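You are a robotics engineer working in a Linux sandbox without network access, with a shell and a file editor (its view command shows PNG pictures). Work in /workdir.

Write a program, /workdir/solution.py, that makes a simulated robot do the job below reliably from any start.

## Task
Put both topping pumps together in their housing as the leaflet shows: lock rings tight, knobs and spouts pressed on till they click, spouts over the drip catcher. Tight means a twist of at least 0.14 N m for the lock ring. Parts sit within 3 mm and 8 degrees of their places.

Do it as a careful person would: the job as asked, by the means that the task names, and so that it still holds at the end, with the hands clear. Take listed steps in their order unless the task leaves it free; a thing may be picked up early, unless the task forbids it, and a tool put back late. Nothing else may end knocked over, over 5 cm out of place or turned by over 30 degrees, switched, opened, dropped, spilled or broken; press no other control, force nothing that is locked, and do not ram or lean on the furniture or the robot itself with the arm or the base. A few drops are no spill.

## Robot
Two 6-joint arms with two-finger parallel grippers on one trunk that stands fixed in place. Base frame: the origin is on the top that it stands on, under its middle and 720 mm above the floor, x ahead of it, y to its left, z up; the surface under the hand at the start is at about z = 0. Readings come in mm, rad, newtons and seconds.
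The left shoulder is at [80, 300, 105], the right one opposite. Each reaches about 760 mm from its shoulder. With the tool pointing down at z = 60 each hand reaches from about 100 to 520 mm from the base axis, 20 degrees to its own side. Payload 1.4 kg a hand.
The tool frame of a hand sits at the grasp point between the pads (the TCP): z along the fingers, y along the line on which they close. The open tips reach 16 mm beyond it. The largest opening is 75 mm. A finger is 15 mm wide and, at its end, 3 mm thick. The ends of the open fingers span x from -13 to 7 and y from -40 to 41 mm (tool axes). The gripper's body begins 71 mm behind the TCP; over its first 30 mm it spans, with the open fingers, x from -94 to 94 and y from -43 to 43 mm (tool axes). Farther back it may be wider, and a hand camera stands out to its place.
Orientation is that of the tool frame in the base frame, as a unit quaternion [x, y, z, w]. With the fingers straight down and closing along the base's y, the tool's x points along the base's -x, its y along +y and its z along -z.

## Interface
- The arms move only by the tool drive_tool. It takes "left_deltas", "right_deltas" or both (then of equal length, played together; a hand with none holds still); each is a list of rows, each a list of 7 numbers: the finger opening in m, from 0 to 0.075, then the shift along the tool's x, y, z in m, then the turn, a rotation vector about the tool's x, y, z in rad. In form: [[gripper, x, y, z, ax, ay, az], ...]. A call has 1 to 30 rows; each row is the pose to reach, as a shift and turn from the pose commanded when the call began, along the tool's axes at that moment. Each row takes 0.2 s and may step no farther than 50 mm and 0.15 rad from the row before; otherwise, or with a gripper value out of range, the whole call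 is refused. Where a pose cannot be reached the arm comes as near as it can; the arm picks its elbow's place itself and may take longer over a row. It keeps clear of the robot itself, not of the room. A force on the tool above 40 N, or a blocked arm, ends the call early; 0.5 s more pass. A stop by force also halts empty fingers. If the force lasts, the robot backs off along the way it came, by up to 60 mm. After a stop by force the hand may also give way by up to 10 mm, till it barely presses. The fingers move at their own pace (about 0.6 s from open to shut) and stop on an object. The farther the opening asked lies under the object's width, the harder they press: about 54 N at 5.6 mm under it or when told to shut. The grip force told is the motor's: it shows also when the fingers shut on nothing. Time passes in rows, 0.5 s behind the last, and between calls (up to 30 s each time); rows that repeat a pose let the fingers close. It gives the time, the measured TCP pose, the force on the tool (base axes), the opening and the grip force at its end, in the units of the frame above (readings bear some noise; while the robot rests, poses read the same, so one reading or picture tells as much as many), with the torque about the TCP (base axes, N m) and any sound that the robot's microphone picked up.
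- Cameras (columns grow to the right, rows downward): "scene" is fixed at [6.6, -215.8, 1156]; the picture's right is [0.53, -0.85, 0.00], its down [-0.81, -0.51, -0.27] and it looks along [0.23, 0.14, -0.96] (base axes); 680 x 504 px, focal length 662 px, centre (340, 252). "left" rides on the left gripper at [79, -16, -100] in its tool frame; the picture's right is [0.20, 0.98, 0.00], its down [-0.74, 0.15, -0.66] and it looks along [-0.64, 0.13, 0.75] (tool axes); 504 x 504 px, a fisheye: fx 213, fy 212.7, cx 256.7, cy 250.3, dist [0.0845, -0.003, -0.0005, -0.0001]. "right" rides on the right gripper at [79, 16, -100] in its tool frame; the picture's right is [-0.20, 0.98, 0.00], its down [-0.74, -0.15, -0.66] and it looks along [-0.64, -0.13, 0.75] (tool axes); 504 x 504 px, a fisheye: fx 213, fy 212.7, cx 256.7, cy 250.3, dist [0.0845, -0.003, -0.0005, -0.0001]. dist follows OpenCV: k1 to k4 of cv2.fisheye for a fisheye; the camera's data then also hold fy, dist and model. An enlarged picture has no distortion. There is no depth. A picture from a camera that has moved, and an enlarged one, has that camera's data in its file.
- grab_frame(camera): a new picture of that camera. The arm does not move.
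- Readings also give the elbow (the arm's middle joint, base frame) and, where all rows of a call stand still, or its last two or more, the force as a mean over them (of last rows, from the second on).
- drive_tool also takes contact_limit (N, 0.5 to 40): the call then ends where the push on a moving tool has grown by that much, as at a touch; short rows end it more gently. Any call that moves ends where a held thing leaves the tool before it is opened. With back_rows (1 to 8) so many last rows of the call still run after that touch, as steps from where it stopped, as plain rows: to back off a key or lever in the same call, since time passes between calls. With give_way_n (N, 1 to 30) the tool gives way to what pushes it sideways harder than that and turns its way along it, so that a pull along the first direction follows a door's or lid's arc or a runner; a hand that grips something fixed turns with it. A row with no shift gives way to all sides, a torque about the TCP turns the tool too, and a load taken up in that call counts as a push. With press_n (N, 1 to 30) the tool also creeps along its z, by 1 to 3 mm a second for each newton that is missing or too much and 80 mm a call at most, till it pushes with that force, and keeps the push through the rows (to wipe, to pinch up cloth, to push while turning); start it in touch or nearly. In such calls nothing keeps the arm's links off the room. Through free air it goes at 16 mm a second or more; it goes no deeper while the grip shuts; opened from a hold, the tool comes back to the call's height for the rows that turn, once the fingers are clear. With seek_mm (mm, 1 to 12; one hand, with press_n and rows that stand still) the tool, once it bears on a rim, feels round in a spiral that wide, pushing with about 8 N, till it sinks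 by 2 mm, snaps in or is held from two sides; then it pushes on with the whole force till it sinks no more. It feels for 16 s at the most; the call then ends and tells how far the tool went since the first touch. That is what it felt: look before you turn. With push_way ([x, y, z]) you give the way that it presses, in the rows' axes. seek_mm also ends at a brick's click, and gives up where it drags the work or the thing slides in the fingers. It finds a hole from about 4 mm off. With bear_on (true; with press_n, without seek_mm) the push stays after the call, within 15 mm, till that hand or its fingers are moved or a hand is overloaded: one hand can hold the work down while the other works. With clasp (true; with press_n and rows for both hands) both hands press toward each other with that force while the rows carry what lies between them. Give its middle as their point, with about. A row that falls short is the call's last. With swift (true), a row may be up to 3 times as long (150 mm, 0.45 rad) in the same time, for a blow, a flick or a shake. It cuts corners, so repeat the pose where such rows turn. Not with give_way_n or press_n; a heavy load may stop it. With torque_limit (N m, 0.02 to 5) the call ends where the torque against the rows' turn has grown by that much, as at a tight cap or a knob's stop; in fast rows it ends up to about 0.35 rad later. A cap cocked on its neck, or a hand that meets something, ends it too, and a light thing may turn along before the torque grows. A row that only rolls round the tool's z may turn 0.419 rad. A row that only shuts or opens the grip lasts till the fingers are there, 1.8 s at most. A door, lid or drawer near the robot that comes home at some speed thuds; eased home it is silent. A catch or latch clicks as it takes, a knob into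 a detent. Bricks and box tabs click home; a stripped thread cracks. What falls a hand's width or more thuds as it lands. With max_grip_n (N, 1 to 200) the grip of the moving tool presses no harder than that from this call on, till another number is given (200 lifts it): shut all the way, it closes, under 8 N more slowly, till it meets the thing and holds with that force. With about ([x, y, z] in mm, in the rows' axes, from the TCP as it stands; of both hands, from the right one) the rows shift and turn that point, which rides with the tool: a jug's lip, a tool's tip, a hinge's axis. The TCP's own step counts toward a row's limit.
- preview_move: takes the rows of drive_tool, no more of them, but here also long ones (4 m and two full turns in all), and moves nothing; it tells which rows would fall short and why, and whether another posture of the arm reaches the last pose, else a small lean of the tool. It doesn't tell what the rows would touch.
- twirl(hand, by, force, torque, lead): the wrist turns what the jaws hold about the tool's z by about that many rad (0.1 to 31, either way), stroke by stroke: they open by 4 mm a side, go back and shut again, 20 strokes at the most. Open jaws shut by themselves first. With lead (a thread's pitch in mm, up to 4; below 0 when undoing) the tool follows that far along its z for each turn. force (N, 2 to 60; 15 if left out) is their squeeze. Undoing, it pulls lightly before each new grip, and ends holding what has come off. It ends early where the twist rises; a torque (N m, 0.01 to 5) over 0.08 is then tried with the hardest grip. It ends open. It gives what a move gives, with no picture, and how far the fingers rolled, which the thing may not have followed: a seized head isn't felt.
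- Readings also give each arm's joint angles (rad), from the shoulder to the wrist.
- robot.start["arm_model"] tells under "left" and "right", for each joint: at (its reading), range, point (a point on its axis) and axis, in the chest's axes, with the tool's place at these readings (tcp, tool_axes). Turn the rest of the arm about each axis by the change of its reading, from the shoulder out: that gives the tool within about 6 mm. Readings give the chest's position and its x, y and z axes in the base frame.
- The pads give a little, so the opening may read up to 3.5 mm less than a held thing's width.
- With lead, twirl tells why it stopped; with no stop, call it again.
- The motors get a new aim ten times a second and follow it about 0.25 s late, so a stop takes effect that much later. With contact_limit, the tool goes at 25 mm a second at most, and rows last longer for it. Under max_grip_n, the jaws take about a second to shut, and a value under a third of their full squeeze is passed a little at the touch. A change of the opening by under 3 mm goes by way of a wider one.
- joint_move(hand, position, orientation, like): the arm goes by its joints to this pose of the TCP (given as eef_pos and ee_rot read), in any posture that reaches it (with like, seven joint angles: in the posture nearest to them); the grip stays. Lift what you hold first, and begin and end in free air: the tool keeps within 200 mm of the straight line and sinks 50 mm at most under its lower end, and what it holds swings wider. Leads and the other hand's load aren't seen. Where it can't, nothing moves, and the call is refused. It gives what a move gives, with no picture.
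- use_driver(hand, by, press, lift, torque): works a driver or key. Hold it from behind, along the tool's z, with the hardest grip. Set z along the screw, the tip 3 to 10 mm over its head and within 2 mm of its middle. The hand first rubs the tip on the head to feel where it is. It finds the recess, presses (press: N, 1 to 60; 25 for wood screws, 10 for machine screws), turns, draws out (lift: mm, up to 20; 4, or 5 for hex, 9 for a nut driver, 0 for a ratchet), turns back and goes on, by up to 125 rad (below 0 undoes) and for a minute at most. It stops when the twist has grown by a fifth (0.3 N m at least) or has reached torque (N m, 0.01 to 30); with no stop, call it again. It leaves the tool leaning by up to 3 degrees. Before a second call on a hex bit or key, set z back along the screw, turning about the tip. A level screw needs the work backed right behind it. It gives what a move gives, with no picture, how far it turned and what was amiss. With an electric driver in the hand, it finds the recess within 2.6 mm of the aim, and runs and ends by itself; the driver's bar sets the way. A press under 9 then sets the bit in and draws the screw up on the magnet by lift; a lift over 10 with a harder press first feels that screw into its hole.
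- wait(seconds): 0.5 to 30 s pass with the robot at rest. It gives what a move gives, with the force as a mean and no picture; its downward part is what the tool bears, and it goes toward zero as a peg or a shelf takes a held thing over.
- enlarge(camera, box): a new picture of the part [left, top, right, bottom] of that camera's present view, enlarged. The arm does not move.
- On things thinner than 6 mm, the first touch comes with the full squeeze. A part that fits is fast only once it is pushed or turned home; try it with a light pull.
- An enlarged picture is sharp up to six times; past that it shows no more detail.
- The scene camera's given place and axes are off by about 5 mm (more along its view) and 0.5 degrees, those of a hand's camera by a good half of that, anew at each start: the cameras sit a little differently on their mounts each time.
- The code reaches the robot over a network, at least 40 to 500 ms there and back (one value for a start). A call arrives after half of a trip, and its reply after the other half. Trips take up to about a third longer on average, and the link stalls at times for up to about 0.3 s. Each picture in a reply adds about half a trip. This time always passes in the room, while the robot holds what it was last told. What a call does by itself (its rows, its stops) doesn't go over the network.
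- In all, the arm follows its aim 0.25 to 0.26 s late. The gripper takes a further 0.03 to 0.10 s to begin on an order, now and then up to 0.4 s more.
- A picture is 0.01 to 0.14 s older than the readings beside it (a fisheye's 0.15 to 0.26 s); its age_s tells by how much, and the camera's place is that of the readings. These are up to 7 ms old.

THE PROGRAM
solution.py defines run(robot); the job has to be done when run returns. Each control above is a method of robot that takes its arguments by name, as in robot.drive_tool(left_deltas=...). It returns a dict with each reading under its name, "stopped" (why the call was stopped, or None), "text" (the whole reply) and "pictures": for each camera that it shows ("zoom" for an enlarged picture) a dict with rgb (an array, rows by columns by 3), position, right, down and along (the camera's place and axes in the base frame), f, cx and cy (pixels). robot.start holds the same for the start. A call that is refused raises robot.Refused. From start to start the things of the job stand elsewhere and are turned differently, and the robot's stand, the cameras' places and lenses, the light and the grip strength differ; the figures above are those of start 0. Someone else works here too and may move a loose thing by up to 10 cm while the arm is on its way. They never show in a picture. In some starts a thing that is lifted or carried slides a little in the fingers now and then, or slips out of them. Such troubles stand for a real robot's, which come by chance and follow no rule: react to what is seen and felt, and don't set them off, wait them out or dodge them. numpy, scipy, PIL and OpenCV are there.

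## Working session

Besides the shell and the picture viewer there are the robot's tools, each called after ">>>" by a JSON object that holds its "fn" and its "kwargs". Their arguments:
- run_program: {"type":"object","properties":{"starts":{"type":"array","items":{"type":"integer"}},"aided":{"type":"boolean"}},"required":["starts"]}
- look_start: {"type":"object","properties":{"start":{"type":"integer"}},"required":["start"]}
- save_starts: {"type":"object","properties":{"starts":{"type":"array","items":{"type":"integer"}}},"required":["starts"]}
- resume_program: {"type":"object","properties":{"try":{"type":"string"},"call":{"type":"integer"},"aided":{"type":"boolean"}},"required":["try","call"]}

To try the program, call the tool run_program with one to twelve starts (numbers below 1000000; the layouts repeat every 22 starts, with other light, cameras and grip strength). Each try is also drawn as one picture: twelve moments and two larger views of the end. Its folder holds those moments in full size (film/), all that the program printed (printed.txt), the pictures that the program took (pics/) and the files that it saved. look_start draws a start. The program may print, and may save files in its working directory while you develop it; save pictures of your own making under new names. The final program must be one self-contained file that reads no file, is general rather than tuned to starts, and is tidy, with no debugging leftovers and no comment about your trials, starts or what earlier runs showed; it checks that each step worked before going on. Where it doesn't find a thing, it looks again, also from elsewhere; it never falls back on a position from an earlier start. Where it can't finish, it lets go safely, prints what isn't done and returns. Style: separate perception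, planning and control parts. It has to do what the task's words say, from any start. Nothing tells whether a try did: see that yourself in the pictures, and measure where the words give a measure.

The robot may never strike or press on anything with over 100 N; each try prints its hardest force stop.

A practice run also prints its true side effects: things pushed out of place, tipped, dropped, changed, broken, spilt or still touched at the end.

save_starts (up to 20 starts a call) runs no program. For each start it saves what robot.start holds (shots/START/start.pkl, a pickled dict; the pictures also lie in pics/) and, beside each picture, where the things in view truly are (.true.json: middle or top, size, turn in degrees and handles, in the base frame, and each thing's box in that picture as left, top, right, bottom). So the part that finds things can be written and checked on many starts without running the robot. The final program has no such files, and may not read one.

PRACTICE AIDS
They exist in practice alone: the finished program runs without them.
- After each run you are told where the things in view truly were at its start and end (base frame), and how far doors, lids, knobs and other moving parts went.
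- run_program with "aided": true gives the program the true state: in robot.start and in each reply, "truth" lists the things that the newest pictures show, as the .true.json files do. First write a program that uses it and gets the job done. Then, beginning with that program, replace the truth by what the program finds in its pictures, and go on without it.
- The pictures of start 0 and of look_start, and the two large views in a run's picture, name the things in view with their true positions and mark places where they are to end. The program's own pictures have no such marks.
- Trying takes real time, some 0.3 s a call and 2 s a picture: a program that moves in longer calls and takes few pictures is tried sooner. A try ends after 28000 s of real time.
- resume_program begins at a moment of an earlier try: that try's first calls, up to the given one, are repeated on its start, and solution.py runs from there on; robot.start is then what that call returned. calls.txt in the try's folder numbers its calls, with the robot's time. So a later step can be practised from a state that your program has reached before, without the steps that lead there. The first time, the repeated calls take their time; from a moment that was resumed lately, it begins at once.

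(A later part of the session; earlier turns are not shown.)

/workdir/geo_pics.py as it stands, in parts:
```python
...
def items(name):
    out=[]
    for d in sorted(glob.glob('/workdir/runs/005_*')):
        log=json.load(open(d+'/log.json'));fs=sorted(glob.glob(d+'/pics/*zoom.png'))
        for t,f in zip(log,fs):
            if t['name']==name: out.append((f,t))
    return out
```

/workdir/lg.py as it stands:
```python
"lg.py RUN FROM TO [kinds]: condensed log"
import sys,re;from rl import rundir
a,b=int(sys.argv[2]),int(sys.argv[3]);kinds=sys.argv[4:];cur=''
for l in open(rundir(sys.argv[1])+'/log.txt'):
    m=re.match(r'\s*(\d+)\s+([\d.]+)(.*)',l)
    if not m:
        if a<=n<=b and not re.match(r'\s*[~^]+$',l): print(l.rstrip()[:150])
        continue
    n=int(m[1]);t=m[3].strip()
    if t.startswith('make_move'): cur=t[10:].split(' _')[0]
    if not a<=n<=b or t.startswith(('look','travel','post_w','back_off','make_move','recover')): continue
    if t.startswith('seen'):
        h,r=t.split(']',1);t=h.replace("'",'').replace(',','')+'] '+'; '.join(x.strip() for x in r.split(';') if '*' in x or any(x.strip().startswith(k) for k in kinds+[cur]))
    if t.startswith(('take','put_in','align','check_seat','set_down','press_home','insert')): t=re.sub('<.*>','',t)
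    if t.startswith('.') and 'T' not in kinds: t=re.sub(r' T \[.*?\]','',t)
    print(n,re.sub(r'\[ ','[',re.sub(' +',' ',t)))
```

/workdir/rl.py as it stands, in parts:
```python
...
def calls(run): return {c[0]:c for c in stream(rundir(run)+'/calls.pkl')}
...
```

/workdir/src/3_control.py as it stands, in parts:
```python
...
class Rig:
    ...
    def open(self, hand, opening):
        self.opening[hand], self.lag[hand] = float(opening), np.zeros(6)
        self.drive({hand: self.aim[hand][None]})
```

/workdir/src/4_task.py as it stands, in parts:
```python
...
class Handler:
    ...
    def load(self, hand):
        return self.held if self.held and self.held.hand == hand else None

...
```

```bash
cd /workdir; cat src/1_perception.py | cut -c1-200 | sed -n 331,624p; cat harness.py
```

```text
        self.doubt = {name: np.eye(len(camera.values)) for name, camera in self.cameras.items()}
        self.memory = Equations({name: len(camera.values) for name, camera in self.cameras.items()})
        self.things, self.views, self.count = [], [], 0
        self.random = np.random.default_rng(0)

    def all(self, kind):
        return [thing for thing in self.things if thing.kind == kind]

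    def missing(self):
        return [kind for kind, shape in SHAPES.items() if len(self.all(kind)) < shape.count]

    def add_view(self, camera, picture, joints=None, opening=None):
        view = View(self.count, camera, picture, self.detector, joints, opening)
        self.count += 1
        self.views.append(view)
        self.register(view)
        return view

    def remember(self, keep=0):
        """Boils all but the newest views down to equations."""
        while len(self.views) > keep:
            view = self.views.pop(0)
            self.memory = self.memory.extended([view])
            self.add_equations(self.memory, view, 0.3)
            self.memory.eliminate(view)

    def loosen(self, thing, pose=None, spread=None, since=None):
        """The thing has moved, or may have: earlier pictures no longer hold it. Without a spread it rests."""
        self.memory.add([thing], *self.prior(thing)(thing.pose))
        self.memory.eliminate(thing)
        self.memory = self.memory.extended([thing])
        thing.pose = thing.pose if pose is None else pose
        thing.belief = spread and (thing.pose, spread)
        thing.since = self.count if since is None else since
        for view in self.views:
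            view.matches.pop(thing, None)

    def forget(self, thing):
        self.loosen(thing)
        self.memory.eliminate(thing)
        self.things.remove(thing)

    def shelves(self):
        """The surfaces above the table that a part may lie on: each a pose and a solid."""
        return ([(board.pose, board.shape.solids[0]) for board in self.all("left board") + self.all("right board")]
                + [(body.pose, body.shape.solids[1]) for body in self.all("body") if body.fitted])

    def floor(self, points):
        """The height of what is under each point."""
        height = np.zeros(points.shape[:-1])
        for pose, solid in self.shelves():
            over = (abs(carry(inv(pose), points)[..., :2] - solid[:2]) < solid[3:5]).all(-1)
            height[over] = pose[Z, 3] + solid[Z] + solid[3 + Z]
        return height

    def resting(self, shape):
        """The prior of a loose thing: it touches what is under it, and mostly rests in one of its usual ways."""
        def prior(pose):
            hull = carry(pose, shape.hull)
            foot = hull[hull[:, Z] < hull[:, Z].min() + 1]
            floors = self.floor(np.vstack([foot + (x, y, 0) for x in (-4, 4) for y in (-4, 4)])) * (not shape.flat)
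            drops = floors - foot[:, Z].mean()
            rows = np.vstack([lever(foot - pose[:3, 3]).mean(0)[Z], np.eye(6)[3:5]])
            values = np.r_[drops[abs(drops).argmin()], np.cross(shape.nearest_rest(pose), UP)[:2]]
            tilt = 1e-4 if len(shape.marks) == 1 else np.hypot(0.008, norm(values[1:]) / 1.8)
            spread = np.array([0.02, 1e-4, 1e-4] if shape.flat else [np.hypot(0.5, min(values[0], 0) / 1.8), tilt, tilt])
            return rows / spread[:, None], values / spread
        return prior

    def prior(self, thing):
        return near_to(*thing.belief) if thing.belief else self.resting(thing.shape)

    def landmarks(self, view):
        """The marks of all things that stood still since this view: owners, numbers, kinds of mark, places."""
        things = [thing for thing in self.things if thing.since <= view.number and not thing.hand]
        return (np.array([thing for thing in things for _ in thing.shape.marks], object),
                np.array([i for thing in things for i in range(len(thing.shape.marks))], int),
                np.array([mark for thing in things for mark in thing.shape.mark_ids], int),
                np.vstack([carry(thing.pose, thing.shape.marks) for thing in things] + [np.zeros((0, 3))]))

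    def locate(self, view):
        """Sets a view's pose from the calibration; gives its slopes by the shared and the view's own values."""
        camera = self.cameras[view.camera]
        values = np.r_[camera.values, view.own]
        values = np.vstack([values, values + 1e-4 * np.eye(len(values))])
        poses = camera.pose(view, values[:, :-6], values[:, -6:])
        view.pose = poses[0]
        return step_between(poses[0], poses[1:]).T / 1e-4

    def register(self, view):
        """Matches a view's marks to the known things, however unsure the camera's pose still is."""
        view.own, view.matches = np.zeros(6), {}
        slopes = self.locate(view)
        doubt = slopes[:, :-6] @ self.doubt[view.camera] @ slopes[:, :-6].T + 2 * slopes[:, -6:] @ slopes[:, -6:].T
        doubt += np.diag([1] * 3 + [1e-5] * 3)
        _, _, marks, points = self.landmarks(view)
        seen = view.sightings()
        i, j = np.nonzero(marks[:, None] == seen["mark"])
        levers = lever(points[i] - view.pose[:3, 3])
        near = agreement(points[i], seen[j], 1.3 * np.sqrt(np.einsum("nij,jk,nik->n", levers, doubt, levers))) > 0.1
        points, seen, levers = points[i[near]], seen[j[near]], levers[near]
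        if len(points) < 3:
            return
        weigh, error = ray_errors(points, seen, 1e3)
        rows = weigh @ levers
        normal, pull = 3e5 * np.swapaxes(rows, 1, 2) @ rows, 3e5 * np.einsum("nij,ni->nj", rows, error)
        picks = self.random.choice(len(points), (400, 3), p=seen["trust"] / seen["trust"].sum())
        steps = np.linalg.solve(normal[picks].sum(1) + inv(doubt), pull[picks].sum(1)[..., None])[..., 0]
        steps[0] = 0
        poses = nudged(view.pose, steps)
        votes = agreement(carry(view.pose @ inv(poses), points), seen, 2.5) @ seen["trust"]
        view.pose = poses[np.argmax(votes - 0.1 * ((steps @ inv(doubt)) * steps).sum(1))]
        self.match(view, 3)
        view.own = np.linalg.lstsq(slopes[:, -6:], step_between(poses[0], view.pose))[0]

    def match(self, view, slack=1.5):
        owners, numbers, marks, points = self.landmarks(view)
        i, j, _ = best_pairs(points, marks, placed(view.seen, view.pose), slack)
        view.matches = {thing: (numbers[i][owners[i] == thing], j[owners[i] == thing])
                        for thing in dict.fromkeys(owners[i])}

    def adjust(self, rounds=3):
        """Bundle adjustment of the things, the calibration and each view, matching the marks anew each round."""
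        for slack in np.linspace(1, 0, rounds):
            system = self.memory.extended(self.views)
            for name, camera in self.cameras.items():
                system.add([name], np.eye(len(camera.values)), -camera.values)
            for thing in self.things:
                system.add([thing], np.diag([0.01] * 3 + [1] * 3), np.zeros(6))
                if thing.shape.symmetry == 0:
                    system.add([thing], np.r_[0, 0, 0, 1e3 * thing.pose[:3, Z]][None], np.zeros(1))
                if not thing.hand:
                    system.add([thing], *self.prior(thing)(thing.pose))
            for view in self.views:
                self.add_equations(system, view, slack)
            doubt = inv(system.normal)
            step = doubt @ system.pull
            self.memory.pull -= self.memory.normal @ step[:len(self.memory.pull)]
            for name, camera in self.cameras.items():
                columns = system.columns([name])
                camera.values, self.doubt[name] = camera.values + step[columns], doubt[np.ix_(columns, columns)]
            for thing in self.things:
                thing.pose = nudged(thing.pose, step[system.columns([thing])])
            for view in self.views:
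                view.own = view.own + step[system.columns([view])]
                self.locate(view)
                self.match(view, 1.5 + slack)

    def add_equations(self, system, view, slack):
        """A view's equations in its camera's values, its own, and the steps of the things that it shows."""
        system.add([view], np.eye(6), -view.own)
        if view.opening is not None:
            system.add([view.camera], *self.cameras[view.camera].fingertip_equations(view))
        if not view.matches:
            return
        slopes = self.locate(view)
        points = [carry(thing.pose, thing.shape.marks[i]) for thing, (i, _) in view.matches.items()]
        seen = placed(view.seen[np.concatenate([j for _, j in view.matches.values()])], view.pose)
        weigh, error = ray_errors(np.vstack(points), seen, slack)
        by_thing = block_diag(*[lever(p - thing.pose[:3, 3]).reshape(-1, 6) for p, thing in zip(points, view.matches)])
        rows = np.concatenate([-lever(np.vstack(points) - view.pose[:3, 3]) @ slopes,
                               by_thing.reshape(len(seen), 3, -1)], -1)
        system.add([view.camera, view, *view.matches], (weigh @ rows).reshape(3 * len(seen), -1), -error.ravel())

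    def propose(self, kind, sightings):
        """The best place for a resting thing of this kind among these sightings, and its support."""
        shape = SHAPES[kind]
        sightings = sightings[np.isin(sightings["mark"], shape.mark_ids)]
        best = None, 0.0
        if sightings["trust"].sum() < enough_support(shape):
            return best
        turns, odds = trial_turns(kind)
        marks = carry(turns, shape.marks)
        heights = marks[..., Z] - carry(turns, shape.hull)[..., Z].min(1, keepdims=True)
        i, j = np.nonzero(shape.mark_ids[:, None] == sightings["mark"])
        groups = np.flatnonzero(np.diff(i, prepend=-1) | np.diff(sightings["view"][j], prepend=-1))
        seeds = sightings[sightings["ray"][:, Z] < -0.1]
        trials = []
        for seed in seeds[np.argsort(seeds["ray"][:, Z] - 3 * seeds["trust"])[:8]]:
            for level in {3.0, LID_LEVEL if self.floor(at_height(seed, np.array([LID_LEVEL + 10])))[0] > 50 else 3.0}:
                for k in np.flatnonzero(shape.mark_ids == seed["mark"]):
                    origins = at_height(seed, heights[:, k] + level) - marks[:, k]
                    agree = agreement(marks[:, i] + origins[:, None], sightings[j], 4 + shape.radius / 12)
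                    votes = np.maximum.reduceat(agree * sightings["trust"][j], groups, axis=1).sum(1)
                    votes *= odds * on_table(origins)
                    trials.append((votes.max(), shift(*origins[votes.argmax()]) @ turns[votes.argmax()]))
        for votes, pose in sorted(trials, key=lambda trial: -trial[0])[:3]:
            if votes > 0.4 * enough_support(shape):
                pose, support = fit_pose(shape, pose, sightings, self.resting(shape))
                if support > max(best[1] * 1.05, enough_support(shape)) and not self.occupied(shape, pose):
                    best = pose, support
        return best

    def occupied(self, shape, pose):
        """Whether a thing with this pose would lie within one of another kind."""
        middle = carry(pose, shape.middle[None])
        return any(solid_distance(carry(inv(other.pose), middle), other.shape.solids)[0] < (other.shape.radius < 80)
                   for other in self.things if other.shape is not shape and not (shape.flat or other.shape.flat))

    def discover(self, views, kinds=SHAPES):
        """Adds the things that are still missing, as far as these views show them."""
        for kind in kinds:
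            while kind in self.missing():
                pose, _ = self.propose(kind, sightings_in(views))
                if pose is None:
                    break
                self.things.append(Thing(kind, pose, views[0].number))
                self.memory = self.memory.extended(self.things[-1:])
                for view in views:
                    self.match(view, 3)

    def revise(self, views):
        """Follows the things that these views show somewhere else than before. Gives them."""
        moved = []
        for thing in self.things:
            if thing.fitted or thing.hand or not any(view.covers(thing.middle) for view in views):
                continue
            seen = sightings_in(views, thing)
            seen = seen[np.isin(seen["mark"], thing.shape.mark_ids)]
            seen = seen[norm(np.cross(thing.middle - seen["origin"], seen["ray"]), axis=1) < 130 + thing.shape.radius]
            to_beat = 1.5 * support_for(thing, views) + 0.3
            if seen["trust"].sum() < to_beat:
                continue
            pose, support = self.propose(thing.kind, seen)
            if support > to_beat and norm(carry(pose, thing.shape.middle[None]) - thing.middle) < 140:
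                motion = pose @ inv(thing.pose)
                for part in self.things:
                    if part.fitted and thing.kind == "housing":
                        self.loosen(part, motion @ part.pose, SEATED, views[0].number)
                self.loosen(thing, pose, since=views[0].number)
                moved.append(thing)
                for view in views:
                    self.match(view, 3)
        return moved

    def follow(self, part, views, prior):
        """Fits a part that is near where it is expected, though not on the table. Gives its support."""
        seen = sightings_in(views, part)
        near, near_support = fit_pose(part.shape, part.pose, seen, prior, (4, 4, 3, 2, 1.5, 1.5))
        far, far_support = fit_pose(part.shape, part.pose, seen, prior, (20, 20, 14, 10, 8, 5, 3, 2, 1.5, 1.5))
        part.pose = far if far_support > 1.3 * near_support + 0.5 else near
        for view in views:
            i, j, _ = best_pairs(carry(part.pose, part.shape.marks), part.shape.mark_ids, placed(view.seen, view.pose), 3)
            if part.hand:
                view.seen = np.delete(view.seen, j)
            self.match(view)
        return max(near_support, far_support)


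LID_LEVEL = 113.0
SEATED = (1.5, 1.5, 1.0, 0.01, 0.01, 0.02)   # the spread of a fitted part about its place


def sightings_in(views, of=None):
    return np.concatenate([view.sightings(of) for view in views])


def support_for(thing, views):
    """About how many of its marks these views show where they should be."""
    support = 0.0
    for view in views:
        seen = view.sightings(thing)
        _, j, agree = best_pairs(carry(thing.pose, thing.shape.marks), thing.shape.mark_ids, seen, 1.5)
        support += agree @ seen["trust"][j]
    return support


def at_height(sighting, heights):
    return sighting["origin"] + np.outer((heights - sighting["origin"][Z]) / sighting["ray"][Z], sighting["ray"])


def enough_support(shape):
    return min(0.65 * len(shape.marks), 2.2)


def on_table(points):
    return (points[..., X] > -150) & (points[..., X] < 700) & (abs(points[..., Y]) < 900)


@cache
def trial_turns(kind):
    """Orientations to try for a thing, and how much each is to be expected."""
    shape = SHAPES[kind]
    ups = list(shape.rests)
    if len(shape.marks) == 1:
        return np.eye(4)[None], np.ones(1)
    if not shape.flat:
        ups += [(turn(Z, side) @ turn(Y, tilt))[:3, Z] for tilt in (0.1, 0.45, 0.9, 1.35, 1.8, 2.25)
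                for side in np.arange(1 if shape.symmetry == 0 else 10) * PI / 5]
    turns = turn(Z, np.arange(24) * PI / 12) @ np.array([levelling(up) for up in ups])[:, None]
    odds = [0.65 if i >= len(shape.rests) else 1 if up[Z] == ups[0][Z] else 0.8 for i, up in enumerate(ups)]
    return turns.reshape(-1, 4, 4), np.repeat(odds, 24)


"dev harness: logs, checkpoints. cfg.json: until (kind or 'survey'), resume (checkpoint path), extra (module with go(job,W))"
import sys,os,time,pickle,json,traceback,io,shutil,numpy as np
import sol
from sol import *
np.set_printoptions(suppress=True,linewidth=200,precision=1)
NAME={'housing':'pump housing','catcher':'drip catcher','jar':'pump jar','body':'pump body','ball':'valve ball','spring':'return spring','plunger':'plunger','ring':'lock ring','brown knob':'pump knob','red knob':'pump knob','spout':'spout'}
LOG=None;DEPTH=0;W=None;JOB=None
def log(*a): print(f'{W.n:4d} {W.t:6.1f}'+' '*DEPTH,*a,file=LOG,flush=True)
def slim(r):
    r=dict(r);r['pictures']={k:dict(p,rgb=cv2.imencode('.png',np.asarray(p['rgb']))[1].tobytes()) for k,p in r.get('pictures',{}).items()};return r
class Wrap:
    def __init__(s,robot,start=None,n=0):
        s._r=robot;s.Refused=robot.Refused;s.start=start or robot.start;s.n=n;s.t=0;s.f=open('calls.pkl','wb');s.truth=robot.start.get('truth') or []
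        pickle.dump((n,'start',{},s.start),s.f)
    def __getattr__(s,name):
        def call(**kw):
            try: r=getattr(s._r,name)(**kw)
            except s.Refused as e: log('REFUSED',name,e);raise
            s.n+=1;s.t=r.get('time_s',s.t);pickle.dump((s.n,name,kw,slim(r)),s.f);s.f.flush()
            s.truth=r.get('truth') or []
            if name not in('grab_frame','enlarge'):
                for h in HANDS:
                    if h+'_deltas' in kw or kw.get('hand')==h:
                        o={k:v for k,v in kw.items() if 'deltas' not in k}
                        snd=[l for l in r['text'].split('\n') if not l.startswith(('left_','right_','left joints allow','right joints allow','time_s','chest','truth')) and l.strip()]
                        log('.',h[0],len(kw.get(h+'_deltas',[])),o or '',np.array(r[h+'_eef_pos']),'F',np.array(r.get(h+'_mean force',r[h+'_ft_force'])),'T',r[h+'_ft_torque'],'w',r[h+'_width'],r['stopped'] or '',' | '.join(snd)[:300])
            return r
        return call
def true_of(t):
    c=[u for u in W.truth if u['name']==NAME.get(t.kind)]
    if c:
        u=min(c,key=lambda u:norm(u['centre']-t.middle))
        if norm(u['centre']-t.middle)<60: return u
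def gauge(world):
    "planar motion that takes truth into the world frame"
    P=[(t.middle,np.array(u['centre'])) for t in world.things if not t.hand and t.kind!='spout' for u in [true_of(t)] if u]
    if len(P)<3: return np.eye(4)
    a,b=map(np.array,zip(*P));w=np.ones(len(a))
    for k in range(8):
        ma,mb=w@a/w.sum(),w@b/w.sum();A,B=a-ma,b-mb
        G=shift(*ma[:2])@turn(Z,np.arctan2(w@(B[:,0]*A[:,1]-B[:,1]*A[:,0]),w@(A*B)[:,:2].sum(1)))@shift(*-mb[:2])
        w=1/(1+(norm(carry(G,b)-a,axis=1)/2)**2)
    return G
def errors(world,least=0):
    G=gauge(world);out=[]
    for t in world.things:
        u=true_of(t)
        if u:
            e=t.middle-carry(G,np.array([u['centre']]))[0];d=np.degrees(lean(t.pose))
            if t.hand or norm(e)>least: out.append(f"{'*'*bool(t.hand)}{t.kind} {e} {d:.0f}/{u['tilt']}")
        elif not least or t.hand: out.append(f"{t.kind} @{t.middle.round()} {np.degrees(lean(t.pose)):.0f}")
    return '; '.join(out)
def show(a):
    if isinstance(a,Move): return f"<{a.part.kind} {a.hand} from {a.part.middle.round()} to {a.place.pose[:3,3].round()} w{a.grasp['width']} g{a.grasp['pose'][:3,3]} gz{a.grasp['pose'][:3,2]} tilt {180-np.degrees(lean(a.take)):.0f}/{180-np.degrees(lean(a.give)):.0f}>"
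    if isinstance(a,(Thing,Step)): return a.kind
    if isinstance(a,np.ndarray): return str(a[:3,3] if a.shape==(4,4) else a) if a.size<17 else '..'
    return str(a) if isinstance(a,(str,int,float,bool,np.number,np.bool_)) else '_'
class Saver(pickle.Pickler):
    def persistent_id(s,o):
        if isinstance(o,Wrap): return 'robot'
        if isinstance(o,Detector): return 'det'
        if isinstance(o,np.ndarray) and o.dtype==np.uint8 and o.ndim==3: return o.shape
class Loader(pickle.Unpickler):
    def persistent_load(s,k): return W if k=='robot' else Detector() if k=='det' else np.broadcast_to(np.uint8(0),k)
def load(path): return Loader(open(path,'rb')).load()
def checkpoint(job): Saver(open(f'ck{W.n}.pkl','wb')).dump(job)
def trace(cls,name,before=None,after=None):
    f=getattr(cls,name,None)
    if not f: return
    def g(self,*a,**k):
        global DEPTH
        if before: before(self)
        log(name,*map(show,a));DEPTH+=1;t0=time.process_time()
        try: r=f(self,*a,**k)
        except Setback as e:
            if not getattr(e,'told',0): log('SETBACK',e);e.told=1
            raise
        finally: DEPTH-=1
        if after: after(self,r)
        if isinstance(r,(bool,np.bool_,float,str)) and r is not True: log('->',name,r)
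        return r
    setattr(cls,name,g)
def dump_view(world,v):
    pickle.dump(dict(call=v.call,cam=v.camera,pose=v.pose,n=sum(len(i) for i,j in v.matches.values()),opening=v.width,tools=v.tools,mount=world.cameras[v.camera].mount if v.camera!='scene' else None,
        things=[(t.kind,t.pose if t in world.things and t.since<=v.number and not t.hand else p,h,f) for t,p,h,f in v.snap]+[(t.kind,t.pose,None,t.fitted) for t in world.things if t.since<=v.number and all(t is not s[0] for s in v.snap)]),VF);VF.flush()
def instrument():
    for n in 'travel back_off inspect search post_watcher take let_go align set_down put_in insert check_seat recover finish press_home'.split()+CFG.get('trace',[]): trace(Assembly,n)
    def snap(s,views):
        for v in views: v.snap=[(t,t.pose,t.hand,t.fitted) for t in s.world.things]
        log('seen',[f'{v.camera[0]}{sum(len(i) for i,j in v.matches.values())}' for v in views],errors(s.world,3))
    trace(Assembly,'look',after=snap)
    def done(s,r):
        if 'leaflet' in s.world.missing() and CFG.get('hack'):
            m=np.mean([t.middle for t in s.world.things if 'board' in t.kind],0);t=Thing('leaflet',shift(m[0]+245,m[1])@turn(Z,-PI/2),s.world.count);s.world.things.append(t);s.world.memory=s.world.memory.extended([t])
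        log('survey',to_step(gauge(s.world))*[1,1,1,1e3,1e3,1e3],errors(s.world),'MISSING',s.world.missing());checkpoint(s)
        if CFG.get('until')=='survey': raise Stop
    trace(Assembly,'survey',after=done)
    trace(Assembly,'make_move',before=checkpoint);trace(Assembly,'tighten',before=checkpoint)
    for n in CFG.get('ck',[]): trace(Assembly,n,before=checkpoint)
    f=Assembly.fit_one
    def fit_one(s,step):
        if step.kind==CFG.get('until'): raise Stop
        return f(s,step)
    Assembly.fit_one=fit_one
    av=World.add_view
    def add_view(w,*a,**k):
        v=av(w,*a,**k);v.call=W.n;v.snap=[(t,t.pose,t.hand,t.fitted) for t in w.things if w.count>40];v.tools={h:(JOB.rig.joints(h),JOB.rig.width(h)) for h in HANDS};v.width=None if v.camera=='scene' else JOB.rig.width(v.camera);return v
    World.add_view=add_view
    rm=World.remember
    def remember(w,keep=0):
        for v in w.views[:len(w.views)-keep]*(len(w.views)>keep): dump_view(w,v)
        rm(w,keep)
    World.remember=remember
    pm=sol.plan_move
    def plan(*a,**k):
        t0=time.process_time();m=pm(*a,**k);log('plan',show(m),f'{time.process_time()-t0:.1f}s');return m
    sol.plan_move=plan
class Stop(Exception): pass
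def run(robot):
    global LOG,W,CFG,VF,JOB
    CFG=json.load(open('/workdir/cfg.json'));LOG=open('log.txt','w');VF=open('views.pkl','wb');instrument()
    if CFG.get('resume'):
        p='/workdir/runs/'+CFG['resume'];W=Wrap(robot,pickle.load(open(os.path.dirname(p)+'/calls.pkl','rb'))[3],int(p.split('/ck')[1][:-4]));JOB=job=load(p);job.rig.reading={**job.rig.reading,**robot.start};Assembly.survey=lambda s:None
    else: W=Wrap(robot);JOB=job=Assembly(W)
    if CFG.get('hack'):
        f=Assembly.search;Assembly.search=lambda s,kind,near=None:False if kind in('red knob','brown knob','spout') else f(s,kind,near)
    if 'patience' in CFG: Assembly.PATIENCE=CFG['patience']
    try:
        if CFG.get('extra'): __import__(CFG['extra']).go(job,W,log)
        else: job.assemble()
    except Stop: pass
    except Exception: traceback.print_exc(file=LOG);print(traceback.format_exc().splitlines()[-1])
    try:
        if CFG.get('until')!='survey': job.finish()
    except Exception: traceback.print_exc(file=LOG)
    job.world.remember();log('END cpu',time.process_time(),len(job.fitted));print('fitted',len(job.fitted),'missing',job.world.missing())
```

```bash
cd /workdir; cat > t_k.py <<'E'
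import pickle,collections,glob
c=collections.Counter()
for p in glob.glob('runs/01[1-4]*/calls.pkl'):
  f=open(p,'rb')
  while True:
    try: n,name,kw,r=pickle.load(f)
    except Exception: break
    for k,v in r.items():
        if k.startswith(('left_','right_')) or k in('text','pictures','truth','time_s','chest position','chest axes'): continue
        c[(name,k,str(v)[:70] if 'allow' not in k else '')]+=1
for k,v in c.most_common(40): print(v,k)
E
python3 t_k.py; python3 lg.py 014:10 446 500 | cut -c1-190
```

```text
759 ('drive_tool', 'stopped', 'None')
504 ('grab_frame', 'stopped', 'None')
504 ('grab_frame', 'taken', '')
457 ('drive_tool', "right joints allow a turn about the tool's z of", '')
424 ('drive_tool', "left joints allow a turn about the tool's z of", '')
412 ('enlarge', 'stopped', 'None')
70 ('enlarge', '2.78 times; it has an f, cx and cy of its own', '')
36 ('enlarge', '2.77 times; it has an f, cx and cy of its own', '')
13 ('start', 'stopped', 'None')
13 ('enlarge', '4.00 times; it has an f, cx and cy of its own', '')
12 ('enlarge', '3.34 times; it has an f, cx and cy of its own', '')
11 ('enlarge', '3.82 times; it has an f, cx and cy of its own', '')
10 ('enlarge', '3.79 times; it has an f, cx and cy of its own', '')
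10 ('enlarge', '1.12 times; it has an f, cx and cy of its own', '')
8 ('enlarge', '1.13 times; it has an f, cx and cy of its own', '')
8 ('drive_tool', 'heard', 'thud')
8 ('enlarge', '3.63 times; it has an f, cx and cy of its own', '')
7 ('enlarge', '3.97 times; it has an f, cx and cy of its own', '')
6 ('enlarge', '3.88 times; it has an f, cx and cy of its own', '')
6 ('enlarge', '3.76 times; it has an f, cx and cy of its own', '')
6 ('enlarge', '2.45 times; it has an f, cx and cy of its own', '')
6 ('enlarge', '3.29 times; it has an f, cx and cy of its own', '')
5 ('enlarge', '2.98 times; it has an f, cx and cy of its own', '')
5 ('enlarge', '3.36 times; it has an f, cx and cy of its own', '')
5 ('enlarge', '3.32 times; it has an f, cx and cy of its own', '')
5 ('enlarge', '3.65 times; it has an f, cx and cy of its own', '')
5 ('enlarge', '1.40 times; it has an f, cx and cy of its own', '')
5 ('enlarge', '3.11 times; it has an f, cx and cy of its own', '')
4 ('enlarge', '2.51 times; it has an f, cx and cy of its own', '')
4 ('enlarge', '2.48 times; it has an f, cx and cy of its own', '')
4 ('enlarge', '0.88 times; it has an f, cx and cy of its own', '')
4 ('enlarge', '1.04 times; it has an f, cx and cy of its own', '')
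4 ('enlarge', '2.93 times; it has an f, cx and cy of its own', '')
3 ('start', 'arm_model', "{'left': {'at': [0.00611, 0.44977, 0.0, 1.27025, 1.4474, 1.56556, 0.00")
3 ('enlarge', '4.85 times; it has an f, cx and cy of its own', '')
3 ('start', 'arm_model', "{'left': {'at': [0.00663, 0.4496, 0.0, 1.31772, 1.39469, 1.56678, 0.00")
3 ('enlarge', '0.79 times; it has an f, cx and cy of its own', '')
3 ('enlarge', '3.85 times; it has an f, cx and cy of its own', '')
3 ('enlarge', '2.31 times; it has an f, cx and cy of its own', '')
3 ('enlarge', '1.05 times; it has an f, cx and cy of its own', '')
446 seen [s16 r14 l22] ring [2.3 2. -5.7] 0/0; ring [2.1 0.9 -7.3] 0/0
446 tighten ring 0
447 . r 5 [263.4 -92.7 242.1] F [-0.2 -0.4 0.1] w 37.1
448 . l 7 [356.6 136.6 199. ] F [-3.1 0.4 -3.2] w 57.7
449 seen [l30] ring [2.3 0.8 -5.5] 0/0; ring [1.8 -0.3 -6.5] 0/0
450 . l 6 [370.9 126.3 147.9] F [-2.3 2.3 -1.5] w 57.7
451 . l 15 [372.8 126. 144.4] F [-0.9 0.8 -1.6] w 57.7
452 . l 1 {'max_grip_n': 10} [371.5 126.6 143.7] F [-0.8 0.6 -0.1] w 45.4
453 . l 30 {'torque_limit': 0.25} [371.1 128.8 142.1] F [-1.9 -0.1 0.6] w 45.4
454 . l 8 {'torque_limit': 0.25} [371.9 129.2 142.4] F [-2.4 0.6 -0.1] w 45.4
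455 . l 2 [372.1 128.9 142.8] F [-4.5 2. 0.5] w 45.4
456 . l 1 [372.5 128.7 142.3] F [0.6 -0.2 0.4] w 58.1
457 . l 27 [373.8 127.4 144.4] F [-4.1 2.1 -2.4] w 58.1
458 . l 1 {'max_grip_n': 10} [372.8 127.7 143.8] F [-0.6 0.2 0.2] w 45.3
459 . l 30 {'torque_limit': 0.25} [371.6 127.8 142.5] F [-3.5 1.8 0.8] w 45.3
460 . l 8 {'torque_limit': 0.25} [371.9 128.7 142.5] F [-2.1 0.3 0.1] w 45.3
461 . l 2 [371.6 128.1 142.5] F [-2.9 0.3 0. ] w 45.3
462 . l 1 [372. 127.9 142.1] F [0.6 -0.2 0.3] w 58.3
463 . l 27 [373. 125.8 145.4] F [0.8 -0.2 0.1] w 58.3
464 . l 1 {'max_grip_n': 10} [372.3 126.5 144.6] F [0.2 -0.3 0.6] w 45.2
465 . l 30 {'torque_limit': 0.25} [371.4 128.5 142.9] F [-4.1 1.5 0.1] w 45.2
466 . l 8 {'torque_limit': 0.25} [372.3 129.6 142.4] F [-0.6 -0.4 1.6] w 45.2
467 . l 2 [372.2 129.2 142.7] F [-1.7 0.1 0.4] w 45.2
468 . l 1 [372.5 129.5 142.5] F [0.3 -0.8 0.5] w 58.4
469 . l 27 [372.8 126.6 144.4] F [0.4 0.6 -0.4] w 58.4
470 . l 1 {'max_grip_n': 10} [372.3 127.1 144. ] F [-0.9 0.2 0.2] w 45.3
471 . l 30 {'torque_limit': 0.25} [371.7 128.4 142.7] F [-2.1 0.2 0.6] w 45.3
472 . l 8 {'torque_limit': 0.25} [371.4 128.8 142.4] F [-0.4 -0.4 1.4] w 45.3
473 . l 2 [371.3 128.1 142.8] F [1.3 0.2 0.1] w 45.3
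474 . l 1 [372.2 129.7 142.4] F [0.3 -0.1 -0. ] w 58.3
475 . l 27 [373.5 127.1 144.3] F [-1.8 0.7 -1.9] w 58.3
476 . l 1 {'max_grip_n': 10} [372.7 127.8 143.6] F [-0.5 -0.1 0. ] w 45.6
477 . l 30 {'torque_limit': 0.25} [371.9 127.2 143.5] F [-0.3 0.4 -0.9] w 45.8 stopped in row 3 (left hand): the torque grew by the amount asked; the commanded pose is now the measured one s
478 . l 2 [372. 127.2 143.4] F [-0.3 0.3 -0.2] w 45.8
479 . l 1 [372.1 127.3 143.4] F [0.6 -0.2 0.3] w 58.0
480 . l 14 [371.1 127.5 144. ] F [0.4 -0.2 0.4] w 58.0
481 . l 6 [357.7 134.4 196.4] F [-2.5 1.5 -2.7] w 58.0
484 seen [s26 r22 l32] ring [1.5 -0.2 -5.3] 1/0
484 tighten ring 0
485 . r 11 [341.5 -188.5 183.7] F [-0.5 0.4 -0.6] w 37.1
486 . l 8 [360.2 32.7 203.1] F [0.3 0.7 0.4] w 58.0
487 seen [l27] ring [1.7 -0.8 -4.9] 1/0
488 . l 6 [370.7 21. 144. ] F [1.9 -0.7 0.8] w 58.0
489 . l 12 [369.9 20. 146.4] F [0.9 -0.4 0.3] w 58.0
490 . l 1 {'max_grip_n': 10} [369.4 21.3 146.9] F [-1.6 1.6 -0. ] w 46.2
491 . l 28 {'torque_limit': 0.25} [370.4 24.4 145. ] F [-0.3 0.6 0.7] w 46.0
492 . l 2 [370.4 24.2 145.5] F [-0.1 -0.4 0.1] w 46.0
493 . l 1 [370.5 24.4 145.4] F [0.1 -0.3 0.1] w 58.1
494 . l 20 [371.2 20.2 148.2] F [-0.1 0.9 -0.6] w 58.1
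495 . l 1 {'max_grip_n': 10} [369.9 21.5 147.5] F [0.1 0.2 0.4] w 45.1
496 . l 28 {'torque_limit': 0.25} [370.4 23.6 145.8] F [-1.1 2.5 1.5] w 45.1
497 . l 2 [370.8 23.6 146.5] F [0.9 -2.2 1.2] w 45.1
498 . l 1 [370.1 23.7 145.4] F [0.1 -0.2 0.2] w 58.1
499 . l 20 [371.3 19.7 147. ] F [-1. 0.8 -0.9] w 58.1
500 . l 1 {'max_grip_n': 10} [369.6 20.8 146.6] F [1.2 -0.8 1.4] w 45.9
```

```bash
cd /workdir; grep -h "out of reach" runs/01[1-4]*/log.txt | cut -c1-420 | head -12; grep -h -i "heard" runs/01[1-4]*/log.txt | cut -c1-200 | head -20;  python3 lg.py 014:10 556 590 | cut -c1-190
```

```text
 393  568.9   . l 6  [121.5 436.1  65.6] F [-0.5 -0.8  2. ] T [-0.07, 0.07, -0.05] w 72.9  left hand out of reach, approached as far as the arm can: row 2 (row 2: the arm would meet the robot's body; short by 14.0 mm and 0.0 rad)
 394  570.9    . l 9  [ 83.1 443.9 134. ] F [ 1.3 -1.4  0.1] T [0.03, 0.01, 0.02] w 72.9  left hand out of reach, approached as far as the arm can: row 7 (row 7: joint 4 at its end (1 is at the shoulder); short by 17.0 mm and 0.0 rad)
 593  947.6   . l 6  [  69.7 -155.6   75.8] F [0.4 0.3 0.6] T [0.02, -0.02, 0.0] w 62.1  left hand out of reach, approached as far as the arm can: row 2 (row 2: the arm would meet the robot's body; short by 14.0 mm and 0.0 rad)
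 594  950.1    . l 9  [ 115.5 -133.   160.7] F [-3.1  5.4 -2.5] T [0.04, -0.03, 0.03] w 62.1  left hand out of reach, approached as far as the arm can: row 8 (row 8: joint 4 at its end (1 is at the shoulder); short by 5.0 mm and 0.0 rad)
 599  959.3   . l 7  [  78.  -156.2   71.9] F [0.2 0.1 1.7] T [0.03, -0.02, -0.03] w 62.1  left hand out of reach, approached as far as the arm can: row 3 (row 3: the arm would meet the robot's body; short by 9.0 mm and 0.0 rad)
 605  971.0   . l 7  [  70.4 -156.8   76. ] F [0.5 0.5 1.1] T [0.0, -0.01, -0.01] w 62.1  left hand out of reach, approached as far as the arm can: row 3 (row 3: the arm would meet the robot's body; short by 5.0 mm and 0.0 rad)
 612  982.5   . l 7  [  68.2 -157.2   75.2] F [ 0.4 -1.   1.2] T [-0.03, 0.03, -0.01] w 55.4  left hand out of reach, approached as far as the arm can: row 3 (row 3: the arm would meet the robot's body; short by 14.0 mm and 0.0 rad)
 613  984.9    . l 9  [ 114.3 -134.6  161. ] F [-1.2  1.3 -0.6] T [0.03, -0.01, 0.01] w 55.4  left hand out of reach, approached as far as the arm can: row 8 (row 8: joint 4 at its end (1 is at the shoulder); short by 9.0 mm and 0.0 rad)
 619  998.3   . l 7  [  76.9 -155.3   72.7] F [1.2 0.5 0. ] T [0.02, -0.01, 0.01] w 63.3  left hand out of reach, approached as far as the arm can: row 3 (row 3: the arm would meet the robot's body; short by 7.0 mm and 0.0 rad)
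 234  351.4    . l 1  [369.2 127.9 160.4] F [-1.   0.3 -0.2] T [-0.01, -0.03, -0.03] w 25.6  heard: thud
 258  386.9    . r 1  [367.7  25.5 160.6] F [0.6 0.7 1.1] T [-0.02, 0.0, 0.0] w 20.5  heard: thud
 191  276.6    . r 1  [ 299.  -228.7  156.2] F [-0.3  0.3 -0.4] T [-0.03, 0.0, 0.01] w 25.8  heard: thud
 219  314.9    . l 1  [ 302.2 -121.6  167.3] F [-1.1  1.  -0.2] T [0.01, 0.0, 0.02] w 25.9  heard: thud
 173  243.8    . r 1  [ 349.5 -171.4  160.9] F [-0.7 -0.5 -0.7] T [-0.01, 0.0, 0.02] w 25.4  heard: thud
 194  268.8    . r 1  [ 347.9 -274.1  163.5] F [1.  0.6 0.6] T [0.01, 0.03, -0.01] w 25.4  heard: thud
 161  222.4    . r 1  [ 352.1 -174.7  157.7] F [-0.2 -0.1 -0.1] T [-0.02, -0.08, -0.03] w 25.7  heard: thud
 185  249.1    . r 1  [ 349.6 -277.5  156.2] F [-0.4  0.2 -0.1] T [0.0, -0.02, -0.06] w 25.6  heard: thud
 577  919.8    . l 6  [371.  127.4 198.1] F [ 0.5 -0.2  4.8] T [-0.03, -0.03, 0.03] w 34.2  heard: snap
556 seen [s1 r4 l13] 
556 plan <brown knob left from [115. 58. 13.] to [368. 131. 175.] w36.0 g[-2. 0. 21.5] gz[0.5 0. -0.9] tilt 30/30> 0.2s
557 . r 12 [479. -14.3 228.5] F [-2.7 0.2 -1.2] w 37.1
557 take 
558 . l 19 [98.5 75.9 71.6] F [0.5 -0.8 1.3] w 63.3
559 seen [l12] 
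562 seen [s2 r33 l13] 
563 . l 6 [114.8 52.2 25.3] F [-1. -0.7 1.1] w 63.3
564 seen [l3] 
565 . l 3 [115.2 53.3 24. ] F [0.2 -0.1 -0.3] w 63.3
566 seen [l4] 
567 . l 3 [115. 53.2 23.9] F [0.4 0. -0.7] w 63.3
568 seen [l4] 
569 . l 1 {'max_grip_n': 50} [114.4 53.1 23.9] F [0.2 -0.1 0.1] w 34.2
570 . l 5 [115.6 54.2 67.1] F [-0.7 0.6 -1. ] w 34.2
570 put_in brown knob -1
571 . l 12 [369.8 125.4 218.2] F [-3.5 1.1 -2.8] w 34.2
571 press_home 
571 align 20.0
574 seen [s24 r20 l24] *brown knob [3.2 1.7 -2.3] 0/0
575 . l 6 [370.9 126.9 200.5] F [0.2 -1. 0.3] w 34.2
576 . l 6 [370.6 127. 199.6] F [0.2 -0.1 2.4] w 34.2
577 . l 6 [371. 127.4 198.1] F [0.5 -0.2 4.8] w 34.2 heard: snap
578 . l 6 [370.2 127.6 197.5] F [0.1 -0.1 8.4] w 34.2
579 . l 6 [369.5 128.1 196.7] F [-0.5 0.1 13. ] w 34.2
580 . l 6 [368.9 128.9 195.9] F [-0.3 -0.5 18.2] w 34.2
581 . l 6 [368. 129.5 192. ] F [0.3 -0.7 20.8] w 34.2
582 . l 6 [367.6 129.5 189.4] F [-1. 0.4 23.7] w 34.2
583 . l 6 [367.4 130. 188.7] F [0.6 -0.6 30.4] w 34.2
583 let_go brown knob
584 . l 12 [369.9 127.1 198.6] F [-0.8 1.1 0.8] w 34.2
585 . l 1 [369.7 127.3 194.2] F [-0.9 0.3 0.4] w 62.1
586 . l 6 [346.2 140.6 239.7] F [-1.6 -0.8 -2.1] w 62.1
586 check_seat brown knob 
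589 seen [s23 r21 l31] brown knob [0.3 2. -2.5] 0/0
589 plan <red knob left from [44. -166. 15.] to [370. 25. 176.] w36.0 g[-2. 0. 21.5] gz[0.5 0. -0.9] tilt 30/30> 0.2s
590 . r 5 [495.5 -98.7 247. ] F [-6.7 0.9 -2.4] w 37.1
590 take 
```

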